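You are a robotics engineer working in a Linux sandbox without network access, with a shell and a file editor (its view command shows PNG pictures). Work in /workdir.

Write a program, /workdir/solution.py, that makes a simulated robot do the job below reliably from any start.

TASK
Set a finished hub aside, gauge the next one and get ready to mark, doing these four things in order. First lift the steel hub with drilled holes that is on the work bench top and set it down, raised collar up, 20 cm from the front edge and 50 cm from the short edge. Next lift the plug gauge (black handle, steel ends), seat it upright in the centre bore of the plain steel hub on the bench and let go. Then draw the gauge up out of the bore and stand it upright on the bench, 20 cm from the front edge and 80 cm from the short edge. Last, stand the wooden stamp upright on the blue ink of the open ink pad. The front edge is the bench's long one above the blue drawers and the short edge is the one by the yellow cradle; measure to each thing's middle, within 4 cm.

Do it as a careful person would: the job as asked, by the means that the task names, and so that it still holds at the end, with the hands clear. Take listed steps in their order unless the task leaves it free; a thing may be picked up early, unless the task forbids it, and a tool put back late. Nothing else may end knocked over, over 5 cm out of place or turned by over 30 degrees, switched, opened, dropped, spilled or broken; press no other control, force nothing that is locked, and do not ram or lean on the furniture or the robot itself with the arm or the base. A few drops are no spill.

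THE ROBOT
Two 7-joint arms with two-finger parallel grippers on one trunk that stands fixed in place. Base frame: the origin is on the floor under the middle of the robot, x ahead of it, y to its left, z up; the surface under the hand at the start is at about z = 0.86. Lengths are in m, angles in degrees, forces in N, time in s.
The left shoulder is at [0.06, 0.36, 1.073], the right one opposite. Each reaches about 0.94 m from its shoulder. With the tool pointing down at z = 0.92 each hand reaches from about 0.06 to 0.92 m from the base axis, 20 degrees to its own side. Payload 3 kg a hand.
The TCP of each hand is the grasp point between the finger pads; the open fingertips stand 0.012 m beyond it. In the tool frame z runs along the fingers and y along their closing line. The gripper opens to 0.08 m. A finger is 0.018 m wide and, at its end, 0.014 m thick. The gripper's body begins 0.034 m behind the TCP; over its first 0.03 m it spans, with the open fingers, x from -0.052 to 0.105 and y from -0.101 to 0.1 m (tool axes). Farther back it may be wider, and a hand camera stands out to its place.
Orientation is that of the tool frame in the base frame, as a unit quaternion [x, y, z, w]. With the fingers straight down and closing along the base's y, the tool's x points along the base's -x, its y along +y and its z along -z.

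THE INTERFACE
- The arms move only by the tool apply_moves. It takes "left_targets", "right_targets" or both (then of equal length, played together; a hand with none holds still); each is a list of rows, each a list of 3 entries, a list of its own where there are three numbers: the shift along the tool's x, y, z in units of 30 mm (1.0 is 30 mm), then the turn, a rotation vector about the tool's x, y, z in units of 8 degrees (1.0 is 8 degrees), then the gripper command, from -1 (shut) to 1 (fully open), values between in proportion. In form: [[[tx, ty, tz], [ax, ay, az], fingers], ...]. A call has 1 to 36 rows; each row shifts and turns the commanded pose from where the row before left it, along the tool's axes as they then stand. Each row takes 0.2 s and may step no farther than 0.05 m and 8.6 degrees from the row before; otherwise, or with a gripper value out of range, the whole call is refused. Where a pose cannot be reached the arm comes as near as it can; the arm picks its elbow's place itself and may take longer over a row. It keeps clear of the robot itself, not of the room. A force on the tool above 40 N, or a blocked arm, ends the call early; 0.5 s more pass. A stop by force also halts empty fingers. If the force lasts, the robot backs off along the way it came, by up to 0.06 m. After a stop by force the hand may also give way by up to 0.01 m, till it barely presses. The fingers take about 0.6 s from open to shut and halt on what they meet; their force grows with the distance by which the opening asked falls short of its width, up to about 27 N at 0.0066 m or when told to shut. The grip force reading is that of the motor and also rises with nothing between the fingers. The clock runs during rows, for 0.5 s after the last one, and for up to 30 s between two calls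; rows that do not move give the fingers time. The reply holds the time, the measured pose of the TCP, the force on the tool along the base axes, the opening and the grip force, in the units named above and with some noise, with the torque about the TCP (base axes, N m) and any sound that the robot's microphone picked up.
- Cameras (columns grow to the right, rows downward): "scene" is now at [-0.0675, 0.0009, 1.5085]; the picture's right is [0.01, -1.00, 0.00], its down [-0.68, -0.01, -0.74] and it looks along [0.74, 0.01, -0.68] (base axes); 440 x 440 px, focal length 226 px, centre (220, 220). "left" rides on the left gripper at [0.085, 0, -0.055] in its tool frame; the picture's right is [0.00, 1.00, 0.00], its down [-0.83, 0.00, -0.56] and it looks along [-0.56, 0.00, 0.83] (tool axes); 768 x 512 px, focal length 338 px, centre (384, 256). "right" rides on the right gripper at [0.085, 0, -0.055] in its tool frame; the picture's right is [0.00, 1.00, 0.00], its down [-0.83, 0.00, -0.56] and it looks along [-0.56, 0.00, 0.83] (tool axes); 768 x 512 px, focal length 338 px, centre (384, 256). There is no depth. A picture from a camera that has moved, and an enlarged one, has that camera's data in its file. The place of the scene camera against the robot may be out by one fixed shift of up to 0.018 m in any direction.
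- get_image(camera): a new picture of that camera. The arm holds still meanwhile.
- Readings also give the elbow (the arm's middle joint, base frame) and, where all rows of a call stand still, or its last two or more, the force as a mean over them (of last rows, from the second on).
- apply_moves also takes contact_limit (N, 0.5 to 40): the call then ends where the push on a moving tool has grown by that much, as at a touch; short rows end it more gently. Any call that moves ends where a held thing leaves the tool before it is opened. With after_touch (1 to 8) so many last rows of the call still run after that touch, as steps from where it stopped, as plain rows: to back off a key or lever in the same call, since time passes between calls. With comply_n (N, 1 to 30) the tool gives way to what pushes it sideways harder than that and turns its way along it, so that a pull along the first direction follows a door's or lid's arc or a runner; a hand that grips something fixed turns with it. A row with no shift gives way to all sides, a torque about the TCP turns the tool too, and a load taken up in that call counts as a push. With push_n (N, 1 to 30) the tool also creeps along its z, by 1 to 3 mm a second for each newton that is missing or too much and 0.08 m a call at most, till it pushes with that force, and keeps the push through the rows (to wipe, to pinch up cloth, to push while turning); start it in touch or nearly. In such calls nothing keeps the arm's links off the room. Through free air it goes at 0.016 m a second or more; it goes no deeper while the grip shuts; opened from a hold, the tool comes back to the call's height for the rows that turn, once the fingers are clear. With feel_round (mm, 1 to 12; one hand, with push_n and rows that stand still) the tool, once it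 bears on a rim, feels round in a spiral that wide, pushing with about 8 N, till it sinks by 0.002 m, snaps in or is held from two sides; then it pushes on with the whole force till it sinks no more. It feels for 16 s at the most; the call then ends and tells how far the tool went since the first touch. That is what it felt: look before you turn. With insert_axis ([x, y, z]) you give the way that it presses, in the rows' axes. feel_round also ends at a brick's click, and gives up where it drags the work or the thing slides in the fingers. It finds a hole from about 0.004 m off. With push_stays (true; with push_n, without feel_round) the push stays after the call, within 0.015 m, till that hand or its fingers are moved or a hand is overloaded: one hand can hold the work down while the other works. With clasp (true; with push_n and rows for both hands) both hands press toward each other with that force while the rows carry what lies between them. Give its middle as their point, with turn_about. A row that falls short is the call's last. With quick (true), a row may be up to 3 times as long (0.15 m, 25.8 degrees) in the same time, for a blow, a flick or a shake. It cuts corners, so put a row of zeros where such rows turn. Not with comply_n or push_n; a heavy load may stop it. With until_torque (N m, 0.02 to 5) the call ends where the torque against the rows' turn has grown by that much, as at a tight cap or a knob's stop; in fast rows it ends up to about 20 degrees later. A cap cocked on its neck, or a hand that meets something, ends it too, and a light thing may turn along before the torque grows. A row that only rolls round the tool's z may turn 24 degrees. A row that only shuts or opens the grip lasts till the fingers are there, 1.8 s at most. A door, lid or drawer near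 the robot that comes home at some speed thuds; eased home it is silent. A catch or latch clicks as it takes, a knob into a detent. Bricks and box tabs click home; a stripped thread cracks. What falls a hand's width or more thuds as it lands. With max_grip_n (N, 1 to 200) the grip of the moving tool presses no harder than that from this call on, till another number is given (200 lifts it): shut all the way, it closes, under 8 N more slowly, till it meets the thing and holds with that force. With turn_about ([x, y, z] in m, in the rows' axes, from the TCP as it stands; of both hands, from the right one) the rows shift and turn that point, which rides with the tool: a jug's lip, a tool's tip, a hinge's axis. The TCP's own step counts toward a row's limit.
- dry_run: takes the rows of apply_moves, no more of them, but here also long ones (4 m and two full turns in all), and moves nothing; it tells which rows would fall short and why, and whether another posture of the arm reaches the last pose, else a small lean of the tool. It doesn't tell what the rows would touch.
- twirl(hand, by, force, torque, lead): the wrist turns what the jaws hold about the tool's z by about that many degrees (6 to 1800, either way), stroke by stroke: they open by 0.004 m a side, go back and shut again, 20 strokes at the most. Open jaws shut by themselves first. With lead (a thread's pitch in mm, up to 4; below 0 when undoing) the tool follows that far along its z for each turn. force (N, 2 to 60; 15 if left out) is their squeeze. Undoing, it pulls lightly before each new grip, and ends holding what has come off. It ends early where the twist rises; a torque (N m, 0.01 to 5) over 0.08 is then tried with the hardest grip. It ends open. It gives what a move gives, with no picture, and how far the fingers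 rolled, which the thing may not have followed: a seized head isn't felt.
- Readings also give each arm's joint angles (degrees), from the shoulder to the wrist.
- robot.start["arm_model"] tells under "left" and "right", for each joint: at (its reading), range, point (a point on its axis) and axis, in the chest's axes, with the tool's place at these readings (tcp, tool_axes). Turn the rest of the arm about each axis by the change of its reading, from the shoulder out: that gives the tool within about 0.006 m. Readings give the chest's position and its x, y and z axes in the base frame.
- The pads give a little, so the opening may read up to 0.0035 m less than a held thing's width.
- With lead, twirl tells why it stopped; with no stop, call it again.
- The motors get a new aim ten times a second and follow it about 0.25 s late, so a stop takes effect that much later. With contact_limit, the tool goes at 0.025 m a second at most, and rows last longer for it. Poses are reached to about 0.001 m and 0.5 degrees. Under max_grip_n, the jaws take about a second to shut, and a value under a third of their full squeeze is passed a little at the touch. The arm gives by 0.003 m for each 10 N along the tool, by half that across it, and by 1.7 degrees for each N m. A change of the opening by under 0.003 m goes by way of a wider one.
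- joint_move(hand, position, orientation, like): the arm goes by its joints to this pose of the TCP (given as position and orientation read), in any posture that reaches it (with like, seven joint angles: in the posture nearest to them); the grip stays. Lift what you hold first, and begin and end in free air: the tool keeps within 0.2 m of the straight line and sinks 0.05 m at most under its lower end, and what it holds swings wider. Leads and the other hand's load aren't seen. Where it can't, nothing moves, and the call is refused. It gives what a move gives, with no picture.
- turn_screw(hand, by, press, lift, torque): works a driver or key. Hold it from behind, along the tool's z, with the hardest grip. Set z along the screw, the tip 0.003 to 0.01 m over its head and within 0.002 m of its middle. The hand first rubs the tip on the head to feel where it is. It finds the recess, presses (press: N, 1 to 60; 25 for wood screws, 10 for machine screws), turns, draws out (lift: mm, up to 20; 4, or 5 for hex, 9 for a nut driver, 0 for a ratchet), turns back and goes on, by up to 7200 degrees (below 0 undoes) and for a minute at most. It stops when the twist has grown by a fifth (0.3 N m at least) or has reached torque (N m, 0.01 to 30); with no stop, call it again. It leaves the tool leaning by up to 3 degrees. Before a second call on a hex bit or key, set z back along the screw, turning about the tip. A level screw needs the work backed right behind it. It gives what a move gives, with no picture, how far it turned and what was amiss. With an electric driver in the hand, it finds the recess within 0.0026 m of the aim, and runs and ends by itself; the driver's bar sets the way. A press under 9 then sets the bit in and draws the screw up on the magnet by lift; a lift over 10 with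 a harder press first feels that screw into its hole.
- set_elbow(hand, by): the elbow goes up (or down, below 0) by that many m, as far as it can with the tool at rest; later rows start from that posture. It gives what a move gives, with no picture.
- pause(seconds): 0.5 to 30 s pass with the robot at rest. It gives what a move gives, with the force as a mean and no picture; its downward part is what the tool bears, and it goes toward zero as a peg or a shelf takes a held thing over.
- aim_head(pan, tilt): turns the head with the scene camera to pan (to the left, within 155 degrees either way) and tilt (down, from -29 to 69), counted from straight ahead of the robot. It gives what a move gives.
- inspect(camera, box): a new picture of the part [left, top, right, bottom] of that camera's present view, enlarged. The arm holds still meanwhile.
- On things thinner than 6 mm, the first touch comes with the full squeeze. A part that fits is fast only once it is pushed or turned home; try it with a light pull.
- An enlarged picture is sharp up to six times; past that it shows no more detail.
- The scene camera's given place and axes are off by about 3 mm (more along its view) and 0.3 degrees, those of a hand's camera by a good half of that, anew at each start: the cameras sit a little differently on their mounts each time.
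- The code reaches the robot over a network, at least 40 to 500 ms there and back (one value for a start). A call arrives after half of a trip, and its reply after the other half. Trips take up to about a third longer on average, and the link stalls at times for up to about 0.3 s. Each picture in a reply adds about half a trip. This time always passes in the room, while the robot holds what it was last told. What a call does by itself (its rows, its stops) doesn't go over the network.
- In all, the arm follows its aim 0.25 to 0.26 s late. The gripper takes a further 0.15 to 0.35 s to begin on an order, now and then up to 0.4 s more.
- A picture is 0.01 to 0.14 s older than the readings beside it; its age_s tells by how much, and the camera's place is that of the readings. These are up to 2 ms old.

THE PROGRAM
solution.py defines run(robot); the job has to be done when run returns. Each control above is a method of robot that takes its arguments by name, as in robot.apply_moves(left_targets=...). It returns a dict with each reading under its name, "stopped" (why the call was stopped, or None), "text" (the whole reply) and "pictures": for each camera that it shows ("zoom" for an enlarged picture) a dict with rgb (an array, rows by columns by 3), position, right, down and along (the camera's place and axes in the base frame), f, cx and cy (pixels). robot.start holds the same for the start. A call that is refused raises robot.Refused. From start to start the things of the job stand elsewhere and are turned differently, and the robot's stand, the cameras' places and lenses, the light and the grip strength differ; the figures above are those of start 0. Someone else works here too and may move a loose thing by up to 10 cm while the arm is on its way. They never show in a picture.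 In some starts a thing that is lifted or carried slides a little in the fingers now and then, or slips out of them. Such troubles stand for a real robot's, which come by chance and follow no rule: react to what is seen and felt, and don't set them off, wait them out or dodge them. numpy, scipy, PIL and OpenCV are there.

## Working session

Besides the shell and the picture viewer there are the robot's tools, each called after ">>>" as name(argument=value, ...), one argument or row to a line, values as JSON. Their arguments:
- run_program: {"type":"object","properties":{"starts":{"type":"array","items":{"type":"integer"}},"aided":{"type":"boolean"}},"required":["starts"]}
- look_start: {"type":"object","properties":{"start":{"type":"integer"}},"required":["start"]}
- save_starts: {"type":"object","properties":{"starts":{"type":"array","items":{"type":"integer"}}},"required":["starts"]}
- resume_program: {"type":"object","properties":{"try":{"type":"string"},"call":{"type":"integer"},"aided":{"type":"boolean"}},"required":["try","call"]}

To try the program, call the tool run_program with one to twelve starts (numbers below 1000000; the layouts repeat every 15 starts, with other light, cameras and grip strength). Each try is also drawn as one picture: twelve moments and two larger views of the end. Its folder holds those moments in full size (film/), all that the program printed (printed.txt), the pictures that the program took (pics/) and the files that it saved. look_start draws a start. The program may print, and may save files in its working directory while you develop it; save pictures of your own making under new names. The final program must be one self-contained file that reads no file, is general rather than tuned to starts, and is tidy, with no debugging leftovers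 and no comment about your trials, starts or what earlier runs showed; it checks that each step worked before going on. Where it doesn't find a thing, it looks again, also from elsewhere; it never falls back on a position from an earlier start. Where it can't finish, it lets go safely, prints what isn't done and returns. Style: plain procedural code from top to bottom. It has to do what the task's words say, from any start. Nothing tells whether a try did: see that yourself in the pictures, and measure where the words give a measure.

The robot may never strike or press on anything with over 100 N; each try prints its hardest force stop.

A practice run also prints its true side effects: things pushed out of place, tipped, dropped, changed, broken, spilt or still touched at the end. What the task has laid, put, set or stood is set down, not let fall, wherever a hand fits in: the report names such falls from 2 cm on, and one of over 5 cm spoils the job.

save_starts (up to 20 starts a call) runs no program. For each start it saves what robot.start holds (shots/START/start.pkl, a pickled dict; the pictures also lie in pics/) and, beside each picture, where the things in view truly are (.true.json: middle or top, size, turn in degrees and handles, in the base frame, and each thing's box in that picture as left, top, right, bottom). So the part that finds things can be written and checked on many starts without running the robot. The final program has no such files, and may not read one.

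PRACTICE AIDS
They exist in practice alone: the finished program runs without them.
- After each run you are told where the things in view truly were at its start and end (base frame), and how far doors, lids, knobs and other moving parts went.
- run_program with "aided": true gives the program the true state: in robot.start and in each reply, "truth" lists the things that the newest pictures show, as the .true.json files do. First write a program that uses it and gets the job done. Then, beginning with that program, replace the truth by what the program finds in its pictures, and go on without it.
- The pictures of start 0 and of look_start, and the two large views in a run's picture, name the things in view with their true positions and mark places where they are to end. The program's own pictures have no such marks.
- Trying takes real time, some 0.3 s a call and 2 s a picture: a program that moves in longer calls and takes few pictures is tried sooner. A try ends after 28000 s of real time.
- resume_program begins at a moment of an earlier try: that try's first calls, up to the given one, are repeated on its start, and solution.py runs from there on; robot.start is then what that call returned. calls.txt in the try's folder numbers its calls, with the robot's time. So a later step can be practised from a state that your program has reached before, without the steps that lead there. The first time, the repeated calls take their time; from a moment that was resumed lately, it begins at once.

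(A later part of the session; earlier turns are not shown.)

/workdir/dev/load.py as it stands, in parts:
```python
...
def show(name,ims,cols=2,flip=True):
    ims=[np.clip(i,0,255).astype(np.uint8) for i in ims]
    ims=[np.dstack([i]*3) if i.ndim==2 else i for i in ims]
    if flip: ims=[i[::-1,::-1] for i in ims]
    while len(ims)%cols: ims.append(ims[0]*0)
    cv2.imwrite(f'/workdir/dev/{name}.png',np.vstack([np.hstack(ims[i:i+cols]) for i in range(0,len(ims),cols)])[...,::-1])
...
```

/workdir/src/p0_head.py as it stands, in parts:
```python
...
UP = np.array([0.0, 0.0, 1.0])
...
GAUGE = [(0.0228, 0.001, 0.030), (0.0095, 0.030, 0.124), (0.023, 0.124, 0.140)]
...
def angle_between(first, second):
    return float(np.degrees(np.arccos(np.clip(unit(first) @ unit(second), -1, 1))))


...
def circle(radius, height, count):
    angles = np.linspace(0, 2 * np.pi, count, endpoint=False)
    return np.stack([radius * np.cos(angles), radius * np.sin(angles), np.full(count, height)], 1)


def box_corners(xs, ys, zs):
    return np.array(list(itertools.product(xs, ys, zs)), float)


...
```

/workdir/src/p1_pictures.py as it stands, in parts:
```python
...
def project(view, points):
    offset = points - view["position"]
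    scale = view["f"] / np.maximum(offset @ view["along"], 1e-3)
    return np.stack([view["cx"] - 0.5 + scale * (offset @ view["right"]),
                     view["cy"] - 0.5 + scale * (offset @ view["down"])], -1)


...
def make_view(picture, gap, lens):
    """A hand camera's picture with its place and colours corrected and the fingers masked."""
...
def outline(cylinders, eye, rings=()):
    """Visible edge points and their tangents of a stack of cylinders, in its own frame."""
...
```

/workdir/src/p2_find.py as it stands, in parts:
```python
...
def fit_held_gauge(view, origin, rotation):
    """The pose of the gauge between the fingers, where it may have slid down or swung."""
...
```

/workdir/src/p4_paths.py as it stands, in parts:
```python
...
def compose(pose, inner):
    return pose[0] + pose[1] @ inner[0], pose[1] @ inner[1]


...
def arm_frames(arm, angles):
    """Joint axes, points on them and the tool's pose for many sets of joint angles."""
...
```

```bash
cd /workdir && cat src/p6_plans.py src/p7_steps.py dev/log.py
```

```text
# ---------------------------------------------------------------- choosing grasps and routes

HOOK_RADIUS, HOOK_HEIGHT, HUB_TIP = 0.0585, 0.015, 70.0
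GRIP_HEIGHT = {"gauge": 0.129, "stamp": 0.059}
GRIP_WIDTH = {"drilled hub": 0.0714, "gauge": 0.046, "stamp": 0.031}

# Extra height and sideways detour of a carry.
ROUTES = [(0, 0), (0, 0.07), (0, -0.07), (0, 0.15), (0, -0.15), (0.035, 0), (0.08, 0), (0.15, 0)]


def thing_pose(job, name):
    return job["things"][name]["origin"], job["things"][name]["rotation"]


def upright(rotation):
    return rotation[2, 2] > 0.9


def tip_up(grasp, origin, out):
    """Tip the hub on to the far side of its rim, led a little upward against the arm's sag."""
    run = eased(36)
    lead = 0.003 * np.minimum(run * 25, 1)[:, None] * UP
    return swing(grasp, origin - 0.094 * out, np.cross(out, UP), run * HUB_TIP, lead)


def tip_down(pose, held):
    """Lay the hub, which stands on its rim, flat again."""
    origin, rotation = compose(pose, held)
    axis = unit(np.cross(rotation[:, 2], UP))
    pivot = origin + 0.094 * np.cross(axis, rotation[:, 2]) * -np.sign(np.cross(axis, rotation[:, 2])[2])
    return swing(pose, pivot, axis, eased(36) * angle_between(rotation[:, 2], UP))


def grasp_options(job, hand, name):
    """Grasps of a thing, each with a cost and the path that then takes up its weight.

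    The hub is too heavy to hang by friction, so one finger goes in its bore and one on its rim,
    and it is tipped until it hangs on the first.
    """
    origin, rotation = thing_pose(job, name)
    radial = bearing(origin - job["arms"][hand]["points"][0])
    options = []
    if name == "drilled hub":
        for way, side, lean in itertools.product(range(0, 360, 15), (90, -90), (0, 14, -14)):
            out = heading(way)
            grasp = (origin + HOOK_RADIUS * out + (HOOK_HEIGHT + abs(lean) / 7000) * UP,
                     turn(out, lean) @ tool_rotation(way + side, 0))
            options.append({"grasp": grasp, "hover": shifted(grasp, 0.09 * UP), "out": out,
                            "lift": tip_up(grasp, origin, out), "cost": abs(lean) / 4})
    else:
        leans = (20, 12, 30, 40, 50, 58) if name == "gauge" else (15, 0, 30, 45)
        for way, lean in itertools.product(range(-105, 106, 15), leans):
            grasp = (origin + GRIP_HEIGHT[name] * UP, tool_rotation(radial + way, lean))
            hover = shifted(grasp, -(0.075 + lean / 650) * grasp[1][:, 2])
            options.append({"grasp": grasp, "hover": hover, "lift": [grasp],
                            "cost": abs(way) / 60 + abs(lean - leans[0]) / 12})
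    for option in options:
        option.update(hand=hand, middle=origin, held=compose(inverse(option["grasp"]), (origin, rotation)))
    return options


def best_grasps(job, hand, name, count):
    arm = job["arms"][hand]
    if flat_distance(job["things"][name]["origin"], arm["points"][0]) > 0.95:
        return []
    options = grasp_options(job, hand, name)
    for option in options:
        option["approach"] = (travel_path(arm, job["aim"][hand], option["hover"])
                              + line(arm, option["hover"], option["grasp"]) + option["lift"])
    costs, angles = rate(job, hand, [option["approach"] for option in options], joint_angles(job, hand), [name])
    for option, cost, end in zip(options, costs, angles):
        option.update(cost=option["cost"] + cost, angles=end, pose=option["lift"][-1])
    return sorted([option for option in options if option["cost"] < 100], key=lambda option: option["cost"])[:count]


def best_carries(job, hand, name, starts, target):
    """Routes from some starts to above a target, cheapest first.

    A target has its place, the things that it lies on or in, the height from which to set down,
    and for a thing that is to be aligned, the direction of its long side.
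    """
    options = []
    for start in starts:
        spins = [(spin, abs(spin) / 60) for spin in range(-120, 121, 20)]
        if "along" in target:
            square = target["along"] - bearing((start["pose"][1] @ start["held"][1])[:, 0])
            spins = [(spin + off, abs(spin) / 120 + abs(off) / 8) for spin in (square % 180, square % 180 - 180)
                     for off in (0, -12, 12)]
        least = max(target["place"][2] + target["above"], target.get("clear", 0)) - start["middle"][2]
        for (spin, cost), (extra, detour) in itertools.product(spins, ROUTES):
            path = carry_path(start["pose"], start["middle"], target["place"] + target["above"] * UP,
                              spin, max(least, 0) + extra, detour)
            landed = shifted(path[-1], -target["above"] * UP)
            ending = [landed] * 2 + (tip_down(landed, start["held"]) if name == "drilled hub" else [])
            options.append(dict(start, carry=path, ending=ending,
                                cost=start["cost"] + cost + 40 * extra + 6 * abs(detour)))
    if not options:
        return []
    loads = np.array([placed(SPHERES[name.split()[-1]], option["held"]) for option in options])
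    costs, _ = rate(job, hand, [option["carry"] + option["ending"] for option in options],
                    np.array([option["angles"] for option in options]), [name, *target["on"]], loads)
    for option, cost in zip(options, costs):
        option["cost"] += cost
    return sorted([option for option in options if option["cost"] < 100], key=lambda option: option["cost"])


def plan_transfer(job, name, target):
    """The best hand, grasp and route that take a thing to a target, or None."""
    plans = []
    for hand in HANDS:
        if flat_distance(target["place"], job["arms"][hand]["points"][0]) < 0.95:
            for count in (6, 30):
                routes = best_carries(job, hand, name, best_grasps(job, hand, name, count), target)
                if routes:
                    break
            plans += list({id(route["grasp"]): route for route in routes[::-1]}.values())
    for plan in sorted(plans, key=lambda plan: plan["cost"])[:12]:
        if in_reach(job, plan["hand"], plan["approach"] + plan["carry"] + plan["ending"]):
            return plan
    return None


def free_spot(job, name, wish, reach):
    """A place near the wished one where a thing has room."""
    steps = np.linspace(-reach, reach, 15)
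    spots = level_grid(wish[0] + steps, wish[1] + steps, 0.0).reshape(-1, 3)
    spots = spots[(np.linalg.norm(spots - wish, axis=1) <= reach + 1e-6) & over_bench(job["bench"], spots, 0.08)]
    spheres = SPHERES[name.split()[-1]]
    room = (clearance(job, spots[:, None] + spheres[:, :3], thing_spheres(job, [name])) - spheres[:, 3]).min(1)
    return spots[np.argmax(np.minimum(room, reach) - 0.4 * np.linalg.norm(spots - wish, axis=1))]


# ---------------------------------------------------------------- handling

def go_to(job, hand, pose):
    """Bring an empty hand to a pose, with the other one out of the way."""
    park(job, HANDS[1 - HANDS.index(hand)])
    follow(job, {hand: travel_path(job["arms"][hand], job["aim"][hand], pose) + [pose]})


def check_grip(job, hand, name):
    if abs(finger_gap(job, hand) - GRIP_WIDTH[name]) > 0.007:
        raise Trouble(f"the {name} is not between the fingers")


def pick_up(job, name, target_of):
    """Go to a thing, look at it again from close by and grip it. Returns the plan that was used."""
    for _ in range(5):
        if not upright(job["things"][name]["rotation"]):
            raise Trouble(f"the {name} is lying")
        plan = plan_transfer(job, name, target_of(job))
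        if plan is None:
            raise Trouble(f"no clear way to move the {name}")
        hand = plan["hand"]
        go_to(job, hand, plan["hover"])
        if not in_place(job, name, take_view(job, hand), plan):
            continue
        grasp = shifted(plan["grasp"], job["things"][name]["origin"] - plan["middle"])
        move_exactly(job, hand, shifted(grasp, 0.45 * (plan["hover"][0] - plan["grasp"][0])), 0.015)
        if in_place(job, name, take_view(job, hand), plan):
            break
        move(job, hand, plan["hover"])
    else:
        raise Trouble(f"the {name} does not stay in place")
    grasp = shifted(plan["grasp"], job["things"][name]["origin"] - plan["middle"])
    move_exactly(job, hand, shifted(grasp, 0.42 * (plan["hover"][0] - plan["grasp"][0])))
    if move(job, hand, grasp, 0.006, touch=8):
        raise Trouble(f"the fingers met something on their way to the {name}")
    job["held"] = {"hand": hand, "name": name, "pose": compose(inverse(grasp), thing_pose(job, name))}
    set_grip(job, hand, SHUT)
    check_grip(job, hand, name)
    return plan


def in_place(job, name, view, plan):
    find_again(job, name, view)
    origin, rotation = thing_pose(job, name)
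    return flat_distance(origin, plan["middle"]) < 0.015 and upright(rotation)


def carry(job, middle, target):
    """Take the held thing, whose middle is given, to just above a target."""
    hand, name = job["held"]["hand"], job["held"]["name"]
    start = {"pose": job["aim"][hand], "angles": joint_angles(job, hand), "held": job["held"]["pose"],
             "middle": middle, "cost": 0.0}
    for route in best_carries(job, hand, name, [start], target)[:8]:
        if in_reach(job, hand, route["carry"] + route["ending"]):
            follow(job, {hand: route["carry"] + route["carry"][-1:]})
            check_grip(job, hand, name)
            return
    raise Trouble(f"no clear way to carry the {name}")


def held_pose(job):
    return compose(job["aim"][job["held"]["hand"]], job["held"]["pose"])


def look_at_held(job):
    """Measure how the gauge or the stamp sits in the fingers; gives the view with it masked."""
    hand, name = job["held"]["hand"], job["held"]["name"]
    view = take_view(job, hand)
    fit, hulls = (fit_held_gauge, gauge_hulls) if name == "gauge" else (fit_held_stamp, stamp_hulls)
    pose, score = fit(view, *compose(view["pose"], job["held"]["pose"]))
    if score < 0.25:
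        raise Trouble(f"the {name} is not seen in the fingers")
    job["held"]["pose"] = compose(inverse(view["pose"]), pose)
    covered = cv2.dilate(silhouette(view, hulls(*pose)), np.ones((9, 9)))
    view = make_view(view["picture"], view["gap"], job["lens"][hand])
    view["free"] *= 1 - covered
    return view


def standing_at(job, place, spin=0.0):
    """The tool's pose in which the held thing stands upright at a place."""
    rotation = held_pose(job)[1]
    level = turn(UP, spin) @ turn(np.cross(rotation[:, 2], UP), angle_between(rotation[:, 2], UP)) @ rotation
    return compose((place, level), inverse(job["held"]["pose"]))


def lower(job, hand, goal, force):
    """Go down to a pose, and a little beyond, until something bears. Returns the height left."""
    if not move(job, hand, shifted(goal, -0.012 * UP), 0.005, touch=force):
        raise Trouble("nothing bears the held thing")
    return measured(job, hand)[0][2] - goal[0][2]


def let_go(job, hand):
    """Open the fingers and draw the hand back, so that it sees what it has left."""
    job["held"] = None
    set_grip(job, hand, OPEN)
    follow(job, {hand: [job["aim"][hand]] * 2})
    pose = job["aim"][hand]
    lean = angle_between(pose[1][:, 2], -UP)
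    move(job, hand, shifted(pose, 0.02 * UP - (0.07 + lean / 650) * pose[1][:, 2]), 0.01)


def check_standing(job, hand, name, place, tolerance):
    job["things"][name] = {"origin": place, "rotation": np.eye(3)}
    if find_again(job, name, take_view(job, hand)) > tolerance or not upright(job["things"][name]["rotation"]):
        raise Trouble(f"the {name} does not stand where it should")


# ---------------------------------------------------------------- the four steps

def hub_target(job):
    return {"place": free_spot(job, "drilled hub", bench_point(job["bench"], 0.2, 0.5), 0.02),
            "on": [], "above": 0.02}


def lay_hub_down(job, hand):
    """Lower the hanging hub on to its rim and lay it flat."""
    if not move(job, hand, shifted(job["aim"][hand], -0.25 * UP), 0.005, touch=5):
        raise Trouble("the hub's rim did not meet the bench")
    follow(job, {hand: tip_down(job["aim"][hand], job["held"]["pose"])})
    for _ in range(6):
        if borne_weight(job, hand) < 5 or measured(job, hand)[0][2] < BENCH_Z + 0.0135:
            break
        follow(job, {hand: [shifted(job["aim"][hand], -0.002 * UP)]})


def set_hub_aside(job):
    plan = pick_up(job, "drilled hub", hub_target)
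    hand, origin = plan["hand"], job["things"]["drilled hub"]["origin"]
    follow(job, {hand: tip_up(job["aim"][hand], origin, plan["out"])})
    check_grip(job, hand, "drilled hub")
    if borne_weight(job, hand) < 15:
        raise Trouble("the hub does not hang on the hand")
    target = hub_target(job)
    carry(job, origin, target)
    lay_hub_down(job, hand)
    let_go(job, hand)
    check_standing(job, hand, "drilled hub", target["place"], 0.018)


def bore_target(job):
    return {"place": job["things"]["plain hub"]["origin"], "on": ["plain hub"], "above": 0.046}


def bench_target(job, place):
    target = {"place": place, "on": [], "above": 0.016}
    if flat_distance(job["things"]["gauge"]["origin"], job["things"]["plain hub"]["origin"]) < HUB_RADIUS:
        target.update(on=["plain hub"], clear=BENCH_Z + 0.046)
    return target


def stand_gauge(job, wish, reach):
    """Lift the gauge, from the bore or the bench, and stand it on the bench near a wished place."""
    def target_of(job):
        return bench_target(job, free_spot(job, "gauge", wish, reach))

    hand = pick_up(job, "gauge", target_of)["hand"]
    target = target_of(job)
    if target["on"] and move(job, hand, shifted(job["aim"][hand], 0.04 * UP), 0.005, touch=24):
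        raise Trouble("the gauge sticks in the bore")
    carry(job, held_pose(job)[0], target)
    look_at_held(job)
    move(job, hand, standing_at(job, target["place"] + 0.01 * UP), 0.01)
    if lower(job, hand, standing_at(job, target["place"]), 5) > 0.008:
        raise Trouble("the gauge met something above the bench")
    let_go(job, hand)
    check_standing(job, hand, "gauge", target["place"], 0.018)


def gauge_the_hub(job):
    if plan_transfer(job, "gauge", bore_target(job)) is None:
        stand_gauge(job, bench_point(job["bench"], 0.33, 0.82), 0.07)
    hand = pick_up(job, "gauge", bore_target)["hand"]
    nudges = [(0, 0), (0, 0), (0.002, 0), (-0.002, 0), (0, 0.002), (0, -0.002), (0.0035, 0), (-0.0035, 0)]
    while nudges:
        target = bore_target(job)
        if flat_distance(held_pose(job)[0], target["place"]) > 0.02:
            carry(job, held_pose(job)[0], target)
        side = job["aim"][hand][1][:, 1]
        ahead = np.cross(side, UP)
        lean = angle_between(job["aim"][hand][1][:, 2], -UP)
        move(job, hand, standing_at(job, target["place"] + target["above"] * UP + 0.05 * side - lean / 900 * ahead), 0.012)
        if find_again(job, "plain hub", look_at_held(job)) > 0.03:
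            continue
        place = job["things"]["plain hub"]["origin"] + np.array(nudges.pop(0)) @ (ahead, side)
        move_exactly(job, hand, standing_at(job, place + 0.041 * UP), 0.012)
        left = lower(job, hand, standing_at(job, place), 10)
        if 0.003 < left < 0.027:
            left = lower(job, hand, standing_at(job, place), 10)
        print("insert", left)
        if left < 0.006:
            let_go(job, hand)
            check_standing(job, hand, "gauge", place, 0.008)
            return
        move(job, hand, standing_at(job, place + target["above"] * UP), 0.006)
    raise Trouble("the gauge does not go into the bore")


def put_gauge_back(job):
    stand_gauge(job, bench_point(job["bench"], 0.2, 0.8), 0.02)


def ink_target(job):
    origin, rotation = thing_pose(job, "ink")
    return {"place": origin, "on": ["ink"], "above": 0.016, "along": bearing(rotation[:, 0])}


def ink_the_stamp(job):
    hand = pick_up(job, "stamp", ink_target)["hand"]
    for _ in range(4):
        carry(job, held_pose(job)[0], ink_target(job))
        moved = find_again(job, "ink", look_at_held(job))
        target = ink_target(job)
        askew = (target["along"] - bearing(held_pose(job)[1][:, 0]) + 90) % 180 - 90
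        if moved < 0.02 and abs(askew) < 25:
            break
    else:
        raise Trouble("the ink pad does not stay in place")
    move(job, hand, standing_at(job, target["place"] + 0.01 * UP, askew - np.clip(askew, -10, 10)), 0.01)
    if lower(job, hand, standing_at(job, target["place"]), 3) > 0.008:
        raise Trouble("the stamp met something above the ink")
    let_go(job, hand)
    found = find_stamp([take_view(job, hand)], target["place"], 0.1, INK_HEIGHT)
    if not found or not upright(found["rotation"]) or flat_distance(found["origin"], target["place"]) > 0.012:
        raise Trouble("the stamp does not stand on the ink")
    job["things"]["stamp"] = found


def clear_hands(job):
    """Set down whatever is held, open the fingers and take the hands away."""
    held = job["held"]
    for hand in HANDS:
        try:
            if held and held["hand"] == hand and finger_gap(job, hand) > 0.01:
                if held["name"] != "drilled hub":
                    move(job, hand, shifted(job["aim"][hand], -0.2 * UP), 0.005, touch=4)
                elif not upright(held_pose(job)[1]):
                    lay_hub_down(job, hand)
        except Trouble as trouble:
            print("While setting down:", trouble)
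        try:
            if job["grip"][hand] == SHUT or job["aim"][hand][0][2] < BENCH_Z + 0.16:
                let_go(job, hand)
            park(job, hand)
        except Trouble as trouble:
            print("While drawing back:", trouble)


STEPS = [("set the drilled hub aside", set_hub_aside, ["drilled hub"]),
         ("seat the gauge in the plain hub", gauge_the_hub, ["gauge", "plain hub"]),
         ("stand the gauge on the bench", put_gauge_back, ["gauge", "plain hub"]),
         ("stand the stamp on the ink", ink_the_stamp, ["stamp", "ink"])]


def run(robot):
    start = robot.start
    job = {"robot": robot, "reading": start, "held": None, "things": {}, "grip": dict.fromkeys(HANDS, OPEN),
           "arms": {hand: read_arm(start, hand) for hand in HANDS}}
    job["aim"] = {hand: (measured(job, hand)[0], job["arms"][hand]["tool"]) for hand in HANDS}
    job["lens"] = {hand: new_lens(start["pictures"][hand], job["aim"][hand]) for hand in HANDS}
    for number, (label, step, needed) in enumerate(STEPS):
        for attempt in range(5):
            try:
                if attempt or any(name not in job["things"] for name in needed):
                    survey(job, needed)
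                step(job)
                break
            except (Trouble, robot.Refused) as trouble:
                print(f"Trying to {label}: {trouble}")
                clear_hands(job)
        else:
            print("Not done:", "; ".join(label for label, _, _ in STEPS[number:]))
            return
    clear_hands(job)
    print("All four steps are done.")


# ================= dev logging (not part of the final program)
import pickle as _pk
_run = run
class _Spy:
    def __init__(self, robot):
        self.r = robot; self.start = robot.start; self.Refused = robot.Refused; self.truth = {}; self.n = 0; self.calls = 0; self.t = 0
        self.see(robot.start, quiet=True)
    def see(self, reply, quiet=False):
        for t in reply.get('truth', []):
            k = t['name'] + ('_top' if 'top' in t else '')
            if k not in ('drilled steel hub', 'plain steel hub', 'bore plug gauge', 'rubber stamp', 'ink pad_top'): continue
            v = (t.get('centre', t.get('top')), t.get('yaw'), t.get('tilt'))
            o = self.truth.get(k)
            if o and not quiet and (np.linalg.norm(np.subtract(o[0], v[0])) > 0.0015 or abs((o[2] or 0) - (v[2] or 0)) > 1): print('      TRUTH', k, o, '->', v)
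            self.truth[k] = v
    def __getattr__(self, name):
        def call(**k):
            reply = getattr(self.r, name)(**k); self.calls += 1
            if name == 'get_image':
                self.n += 1; self.see(reply)
                h = k['camera']
                if _JOB and 'field' in _JOB[0]:
                    _pk.dump(dict(picture=reply['pictures'][h], truth=dict(self.truth), lens=_JOB[0]['lens'][h], gap=finger_gap(_JOB[0], h), held=_JOB[0]['held'], things=_JOB[0]['things']), open(f'v{self.n:02d}.pkl', 'wb'))
            elif name == 'dry_run':
                if 'every row' not in reply['text']: print('      dry:', reply['text'][:230])
            else:
                self.t = reply['t']
                for h in HANDS:
                    if h + '_targets' in k and len([x for x in k if 'targets' in x]) == 1 or name == 'pause' and _JOB[0]['grip'][h] < 0:
                        print(f"   #{self.calls} t={reply['t']} {h[0]} n={len(k.get(h+'_targets',[]))} {k.get('contact_limit','')} {reply[h+'_position']} F{np.round(reply.get(h+'_mean force', reply[h+'_wrist_force']),1)} M{reply[h+'_moment']} gap {reply[h+'_finger_gap']} {reply[h+'_grip_force']} q{np.round(reply[h+'_joint angles']).astype(int)} {(reply['stopped'] or '')[:90]}", [(x, reply[x]) for x in reply if 'sound' in x or 'hear' in x] or '')
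            return reply
        return call
_JOB = []
_TN = {'drilled hub': 'drilled steel hub', 'plain hub': 'plain steel hub', 'gauge': 'bore plug gauge', 'stamp': 'rubber stamp', 'ink': 'ink pad_top'}
_survey = survey
def survey(job, wanted):
    _JOB[:] = [job]
    _survey(job, wanted)
    print('SURVEY', {n: (np.round(t['origin'][:2], 3).tolist(), round(float(t['rotation'][2, 2]), 1), round(t['score'], 2)) for n, t in job['things'].items()}, np.round(job['bench']['corner'], 3))
    _pk.dump({k: v for k, v in job.items() if k not in ('robot',)}, open(f"job{job['robot'].n:02d}.pkl", 'wb'))
_find_again = find_again
def find_again(job, name, view):
    d = _find_again(job, name, view); t = job['things'][name]; tr = job['robot'].truth.get(_TN[name])
    print(f"  SEE v{job['robot'].n:02d} {name} {np.round(t['origin'], 4)} moved {d*1000:.1f} score {t['score']:.2f}", 'err', np.round((t['origin'][:2] - tr[0][:2]) * 1000, 1) if tr else '')
    return d
_look_at_held = look_at_held
def look_at_held(job):
    before = job['held']['pose']; v = _look_at_held(job); after = job['held']['pose']; n = job['held']['name']
    a, b = compose(v['pose'], before), compose(v['pose'], after); tr = job['robot'].truth.get(_TN[n])
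    print(f"  HELD v{job['robot'].n:02d} {n} shift {np.round((b[0]-a[0])*1000,1)} tilt {angle_between(b[1][:,2],UP):.1f}", 'err', np.round((b[0] + b[1][:, 2] * (0.07 if n == 'gauge' else 0.039) - tr[0]) * 1000, 1) if tr else '', tr)
    return v
_plan_transfer = plan_transfer
def plan_transfer(job, name, target):
    p = _plan_transfer(job, name, target)
    print('PLAN', name, p and f"{p['hand']} cost {p['cost']:.1f} lean {angle_between(p['grasp'][1][:,2],-UP):.0f} cam {bearing(p['grasp'][1][:,0]):.0f} out {bearing(p.get('out',UP)):.0f} q{np.round(np.degrees(p['angles'])).astype(int)}")
    return p
def run(robot):
    np.set_printoptions(suppress=True, linewidth=200)
    spy = _Spy(robot); _run(spy); print('END t', spy.t, 'calls', spy.calls, 'pics', spy.n)
```

```bash
cd /workdir; cat dev/load.py; cat runs/012_start0/printed.txt | cut -c1-220; ls runs/012_start0 runs/012_start0/pics | head -60
```

```text
import pickle,glob,numpy as np,cv2,time,sys
np.set_printoptions(precision=4,suppress=True,linewidth=200)
exec(''.join(open(f).read() for f in sorted(glob.glob('/workdir/src/p*.py'))))
def start_lens(st,h):
    m=st['arm_model'][h]; C=np.array(st['chest axes']).T
    pose=(np.array(st[h+'_position']),Rotation.from_matrix(C@np.array(m['tool_axes']).T).as_matrix())
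    return new_lens(st['pictures'][h],pose)
def survey_views(s,cal=True):
    d=pickle.load(open(f'/workdir/data/survey{s}.pkl','rb')); st=pickle.load(open(f'/workdir/shots/{s}/start.pkl','rb'))
    out=[];lens={}
    for h in HANDS:
        V=[v[1] for v in d['views'] if v[0]==h]
        lens[h]=start_lens(st,h)
        lens[h].update(calibrate_lens([make_view(v,0.08,lens[h]) for v in V],lens[h]))
        if not cal: lens[h]['shift']*=0
        out.append([make_view(v,0.08,lens[h]) for v in V])
    return out,d['truth'],lens
def show(name,ims,cols=2,flip=True):
    ims=[np.clip(i,0,255).astype(np.uint8) for i in ims]
    ims=[np.dstack([i]*3) if i.ndim==2 else i for i in ims]
    if flip: ims=[i[::-1,::-1] for i in ims]
    while len(ims)%cols: ims.append(ims[0]*0)
    cv2.imwrite(f'/workdir/dev/{name}.png',np.vstack([np.hstack(ims[i:i+cols]) for i in range(0,len(ims),cols)])[...,::-1])
def mm(a,b): return np.round((np.array(a[:2])-np.array(b[:2]))*1000,1)
SURVEY {'drilled hub': ([0.75, 0.333], 1.0, 0.35), 'plain hub': ([0.653, -0.084], 1.0, 0.43), 'gauge': ([0.827, 0.102], 1.0, np.float64(1.38)), 'stamp': ([0.47, -0.108], 1.0, 0.96), 'ink': ([0.492, -0.525], 1.0, 0.71)} [
PLAN drilled hub left cost 0.1 lean 0 cam -165 out -75 q[-48  37  38  98  54  66 -31]
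   #14 t=41.6 r n=16  [0.3796, -0.5605, 1.2508] F[-0.9  0.4  0.6] M[-0.01, -0.04, 0.0] gap 0.0798 0.0 q[  0 -35 -23 123 -13  90 -19]  
   #15 t=46.6 l n=22  [0.7652, 0.2755, 0.964] F[ 0.  -0.2  0.3] M[0.0, -0.01, 0.01] gap 0.0801 0.0 q[ 2 35  6 85 -4 61 24]  
  SEE v09 drilled hub [0.7504 0.3329 0.86  ] moved 0.4 score 0.39 err [ 0.4 -0.1]
   #17 t=48.7 l n=5  [0.766, 0.2753, 0.916] F[ 0.5 -0.1  0.1] M[0.04, 0.03, 0.05] gap 0.0801 0.2 q[ 3 38  5 86 -4 56 24]  
   #18 t=49.7 l n=2  [0.766, 0.2753, 0.9162] F[-0.  -0.1  0.1] M[0.02, 0.0, 0.02] gap 0.0801 0.0 q[ 3 38  5 86 -4 56 24]  
   #19 t=50.8 l n=2  [0.7653, 0.277, 0.9149] F[-0.9  0.   0.2] M[-0.01, 0.03, 0.03] gap 0.0801 0.1 q[ 2 38  5 87 -4 56 24]  
   #20 t=51.7 l n=1  [0.7653, 0.2771, 0.9149] F[-0.9  0.4  0.8] M[0.01, -0.02, 0.01] gap 0.0801 0.1 q[ 2 38  6 87 -4 55 24]  
  SEE v10 drilled hub [0.7506 0.3333 0.86  ] moved 0.5 score 0.27 err [0.6 0.3]
   #22 t=53.1 l n=2  [0.7654, 0.2767, 0.9125] F[ 0.2  0.  -0.1] M[0.0, -0.02, -0.01] gap 0.0801 0.1 q[ 2 38  6 87 -4 55 24]  
   #23 t=54.1 l n=2  [0.7654, 0.2768, 0.9126] F[ 0.3 -0.1  0.2] M[0.02, 0.02, 0.02] gap 0.0801 0.1 q[ 2 38  6 87 -4 55 24]  
   #24 t=54.9 l n=1  [0.7654, 0.2768, 0.9126] F[ 0.1  0.  -0.1] M[-0.02, -0.03, 0.0] gap 0.0801 0.1 q[ 2 38  6 87 -4 55 24]  
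   #25 t=57.5 l n=8 8 [0.7655, 0.2771, 0.8745] F[ 0.2  0.4 -0.6] M[-0.02, -0.02, 0.02] gap 0.0801 0.0 q[ 2 41  5 87 -4 51 24]  
   #26 t=59.3 l n=1  [0.7657, 0.277, 0.8749] F[-0.4 -0.1  0.4] M[-0.11, 0.0, 0.26] gap 0.0728 26.6 q[ 2 42  5 87 -4 52 24]  
   #27 t=67.1 l n=36  [0.7369, 0.3887, 1.0082] F[ -0.5  -2.  -22.7] M[-0.38, -0.04, 0.01] gap 0.0727 27.0 q[-46  37  36  97  56  68 -31]  
   #28 t=68.2 l n=0  [0.7366, 0.3886, 1.0082] F[ -0.2  -1.2 -23.6] M[-0.34, -0.15, -0.01] gap 0.0727 27.3 q[-46  37  36  97  56  68 -32]  
   #30 t=73.3 l n=19  [0.4586, 0.3761, 1.0317] F[ -0.3   1.  -29.6] M[-0.39, -0.18, -0.02] gap 0.0726 27.0 q[-64 -12  33 148  70  90 -52]  
   #31 t=76.3 l n=36 5 [0.4572, 0.3755, 1.0077] F[  0.8  -0.8 -28.3] M[-0.41, -0.12, 0.02] gap 0.0726 26.7 q[-63  -8  34 149  69  87 -54] stopped in row 12 (left hand): the force on the tool changed by as much as was ask
   #32 t=84.2 l n=36  [0.486, 0.265, 0.8781] F[-3.5  2.4 -9.4] M[0.22, 0.08, 0.14] gap 0.0726 26.7 q[-83 -20 100 147  37  35   2]  
   #33 t=85.3 l n=0  [0.486, 0.265, 0.8781] F[ -3.8   2.2 -10.6] M[-0.02, -0.21, 0.12] gap 0.0726 27.6 q[-83 -20 100 147  37  35   2]  
   #34 t=86.1 l n=1  [0.4861, 0.265, 0.8781] F[-6.7  0.9 -3.7] M[-0.27, -0.18, 0.02] gap 0.0726 27.0 q[-83 -20 100 147  37  35   2]  
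   #35 t=87.2 l n=0  [0.4861, 0.265, 0.8781] F[-6.7  0.2 -3.6] M[0.18, 0.07, 0.26] gap 0.0726 26.8 q[-83 -20 100 147  37  35   2]  
   #36 t=89.2 l n=1  [0.4855, 0.2647, 0.8783] F[-0.2  0.3 -3.3] M[-0.02, 0.0, -0.03] gap 0.0799 0.1 q[-82 -20 100 148  36  34   2]  
   #37 t=90.2 l n=2  [0.4853, 0.2648, 0.8778] F[ 0.1  0.1 -0.3] M[-0.01, 0.03, -0.02] gap 0.0799 0.1 q[-82 -20 100 148  36  34   2]  
   #38 t=93.0 l n=11  [0.4866, 0.2648, 0.9641] F[-0.6  0.6  0.4] M[0.0, 0.01, 0.0] gap 0.0799 0.0 q[-57 -27  70 145  34  50   2]  
      TRUTH drilled steel hub ([0.75, 0.333, 0.877], 69.0, 0) -> ([0.471, 0.321, 0.877], 68.0, 0)
  SEE v11 drilled hub [0.4713 0.321  0.86  ] moved 1.2 score 0.39 err [ 0.3 -0. ]
PLAN gauge left cost 0.2 lean 20 cam 176 out 0 q[-130  -53  133   71   39   51   -1]
PLAN gauge left cost 0.2 lean 20 cam 176 out 0 q[-130  -53  133   71   39   51   -1]
   #42 t=103.7 l n=22  [0.7905, 0.1048, 1.0889] F[0.6 0.5 0.4] M[0.0, 0.06, -0.02] gap 0.0799 0.0 q[-121  -45  122   76   38   59   -2]  
  SEE v12 gauge [0.8239 0.1013 0.86  ] moved 2.8 score 1.47 err [-0.1 -0.7]
   #44 t=105.8 l n=5  [0.8068, 0.1034, 1.0341] F[-0.1  0.4  0.1] M[-0.03, 0.0, 0.01] gap 0.0799 0.0 q[-124  -49  126   75   41   55   -3]  
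   #45 t=106.9 l n=2  [0.8067, 0.1033, 1.0344] F[ 0.1 -0.1 -0.2] M[-0.02, 0.01, -0.06] gap 0.0799 0.0 q[-124  -49  126   75   41   55   -3]  
   #46 t=107.9 l n=2  [0.8077, 0.1026, 1.0335] F[-0.5 -1.5  0.2] M[0.02, -0.04, -0.01] gap 0.0799 0.0 q[-124  -50  126   75   40   54   -2]  
   #47 t=108.7 l n=1  [0.8077, 0.1026, 1.0335] F[ 0.1 -0.2 -0.1] M[0.02, 0.02, 0.02] gap 0.0799 0.0 q[-124  -50  126   75   40   54   -2]  
  SEE v13 gauge [0.8233 0.1017 0.86  ] moved 0.7 score 1.49 err [-0.7 -0.3]
   #49 t=110.2 l n=2  [0.8081, 0.1025, 1.03] F[ 0.   1.1 -0.3] M[0.03, -0.01, 0.02] gap 0.0799 0.2 q[-124  -50  126   75   41   54   -3]  
   #50 t=111.2 l n=2  [0.808, 0.1025, 1.0301] F[ 0.1  0.  -0.1] M[-0.01, 0.03, -0.02] gap 0.0799 0.0 q[-124  -50  126   75   41   54   -3]  
   #51 t=112.3 l n=2  [0.8085, 0.1026, 1.0309] F[1.  0.2 0.2] M[-0.03, -0.03, 0.03] gap 0.0799 0.0 q[-125  -50  126   75   41   54   -2]  
   #52 t=113.1 l n=1  [0.8085, 0.1025, 1.031] F[-0.1 -0.  -0.2] M[-0.02, -0.02, 0.0] gap 0.0799 0.1 q[-125  -50  126   75   41   54   -2]  
   #53 t=116.0 l n=9 8 [0.8235, 0.1022, 0.9882] F[-0.4  0.3 -0.2] M[0.01, 0.0, 0.01] gap 0.0799 0.0 q[-128  -55  129   72   43   52   -3]  
   #54 t=118.2 l n=1  [0.8237, 0.1019, 0.9882] F[ 0.3 -0.3 -0.1] M[0.01, -0.03, -0.02] gap 0.0462 26.8 q[-128  -55  128   72   43   52   -3]  
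   #56 t=123.2 l n=20  [0.6537, -0.084, 1.0339] F[-0.7  0.6 -8.3] M[0.03, -0.01, 0.03] gap 0.0462 27.2 q[-96 -45 120  88  34  51  17]  
   #57 t=125.5 l n=6  [0.6343, -0.0325, 1.0361] F[-0.1  0.  -2.4] M[-0.05, 0.0, 0.03] gap 0.0462 27.6 q[-89 -38 115 102  33  46  13]  
      TRUTH bore plug gauge ([0.824, 0.102, 0.93], 59.0, 0) -> ([0.635, -0.035, 0.963], 59.0, 3)
Traceback (most recent call last):
  File "solution.py", line 1527, in run
    spy = _Spy(robot); _run(spy); print('END t', spy.t, 'calls', spy.calls, 'pics', spy.n)
                       ~~~~^^^^^
  File "solution.py", line 1457, in run
    step(job)
    ~~~~^^^^^
  File "solution.py", line 1374, in gauge_the_hub
    if find_again(job, "plain hub", look_at_held(job)) > 0.03:
                                    ~~~~~~~~~~~~^^^^^
  File "solution.py", line 1516, in look_at_held
    before = job['held']['pose']; v = _look_at_held(job); after = job['held']['pose']; n = job['held']['name']
                                      ~~~~~~~~~~~~~^^^^^
  File "solution.py", line 1260, in look_at_held
    pose, score = fit(view, *compose(view["pose"], job["held"]["pose"]))
                  ~~~^^^^^^^^^^^^^^^^^^^^^^^^^^^^^^^^^^^^^^^^^^^^^^^^^^^
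  File "solution.py", line 597, in fit_held_gauge
    grid = box_corners(np.arange(-0.036, 0.037, 0.002), np.arange(-0.009, 0.01, 0.003),
TypeError: box_corners() takes 3 positional arguments but 4 were given
runs/012_start0:
calls.txt
film
film.png
job08.pkl
pics
printed.txt
solution.py
v09.pkl
v10.pkl
v11.pkl
v12.pkl
v13.pkl
v14.pkl

runs/012_start0/pics:
000_left.json
000_left.png
000_right.json
000_right.png
000_scene.json
000_scene.png
002_left.json
002_left.png
003_right.json
003_right.png
006_left.json
006_left.png
007_right.json
007_right.png
009_left.json
009_left.png
010_right.json
010_right.png
012_left.json
012_left.png
013_right.json
013_right.png
019_left.json
019_left.png
024_left.json
024_left.png
048_left.json
048_left.png
054_left.json
054_left.png
059_left.json
059_left.png
072_left.json
072_left.png
```

```bash
cd /workdir && python - <<'E'
import re
p='src/p0_head.py'; s=open(p).read()
s=s.replace("""def box_corners(xs, ys, zs):
    return np.array(list(itertools.product(xs, ys, zs)), float)""","""def box_corners(*axes):
    return np.array(list(itertools.product(*axes)), float)""")
open(p,'w').write(s)
p='dev/log.py'; s=open(p).read()
s=s.replace("import pickle as _pk\n","""import pickle as _pk, builtins as _b, time as _time
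def _log(*a):
    with open('log.txt', 'a') as f: _b.print(*a, file=f)
def print(*a):
    _log('SAY', *a); _b.print(*a)
""")
head,tail=s.split("_run = run\n")
tail=tail.replace("print(","_log(")
open(p,'w').write(head+"_run = run\n"+tail)
E
cat > dev/t6.py <<'E'
exec(open('/workdir/dev/load.py').read())
job=pickle.load(open('/workdir/runs/012_start0/job08.pkl','rb'))
arm=job['arms']['left']
for q in ([2,35,6,85,-4,61,24],[-46,37,36,97,56,68,-31],[-64,-12,33,148,70,90,-52],[-83,-20,100,147,37,35,2],[-57,-27,70,145,34,50,2],[-121,-45,122,76,38,59,-2],[-89,-38,115,102,33,46,13]):
    a,p,t,R=arm_frames(arm,np.radians([q])); print(q,'elbow',p[0,3],'wrist',p[0,4],'tcp',t[0])
print(np.degrees(arm['limits']).T, arm['axes'])
d=pickle.load(open('/workdir/runs/012_start0/v14.pkl','rb'))
v=make_view(d['picture'],d['gap'],d['lens'])
t=time.time()
p0=compose(v['pose'],d['held']['pose'])
pose,sc=fit_held_gauge(v,*p0); print(time.time()-t,p0[0],pose[0],pose[0]+0.07*pose[1][:,2],angle_between(pose[1][:,2],UP),sc,d['truth']['bore plug gauge'])
im=v['image'].copy()
pts,_=outline(GAUGE,pose[1].T@(v['position']-pose[0]))
for x,y in project(v,pose[0]+pts@pose[1].T): cv2.circle(im,(int(x),int(y)),1,(255,255,0),-1)
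show('a',[im],1,False)
E
python dev/t6.py
```

```text
[2, 35, 6, 85, -4, 61, 24] elbow [0.3083 0.3426 1.2848] wrist [0.6788 0.2902 1.1654] tcp [0.7629 0.2772 0.9572]
[-46, 37, 36, 97, 56, 68, -31] elbow [0.2644 0.5014 1.2852] wrist [0.62   0.5385 1.1228] tcp [0.7369 0.3816 1.0118]
[-64, -12, 33, 148, 70, 90, -52] elbow [0.1015 0.342  1.3965] wrist [0.3595 0.5309 1.1684] tcp [0.4594 0.3805 1.0343]
[-83, -20, 100, 147, 37, 35, 2] elbow [0.1262 0.2294 1.3651] wrist [0.4042 0.2448 1.0881] tcp [0.4895 0.2642 0.881 ]
[-57, -27, 70, 145, 34, 50, 2] elbow [0.0609 0.2185 1.3674] wrist [0.4016 0.2463 1.174 ] tcp [0.4881 0.265  0.9672]
[-121, -45, 122, 76, 38, 59, -2] elbow [0.2513 0.1779 1.2656] wrist [0.6386 0.1137 1.2557] tcp [0.7917 0.1076 1.091 ]
[-89, -38, 115, 102, 33, 46, 13] elbow [0.1312 0.1366 1.3006] wrist [ 0.4847 -0.0011  1.1991] tcp [ 0.6338 -0.0293  1.033 ]
[[-164.  -99. -164.    6. -164.  -33. -209.]
 [ 164.   99.  164.  174.  164.  179.  119.]] [[ 0.      0.     -1.    ]
 [ 0.1163  0.9932  0.    ]
 [ 0.2905 -0.0341 -0.9563]
 [ 0.2518  0.9669  0.0421]
 [-0.9081  0.221   0.3557]
 [ 0.2365  0.9716  0.    ]
 [ 0.      0.      1.    ]]
1.0149497985839844 [ 0.6339 -0.0326  0.9072] [ 0.6368 -0.037   0.8939] [ 0.6352 -0.037   0.9639] 1.3160072731076398 0.4007694470627335 ([0.635, -0.035, 0.963], 59.0, 3)
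```

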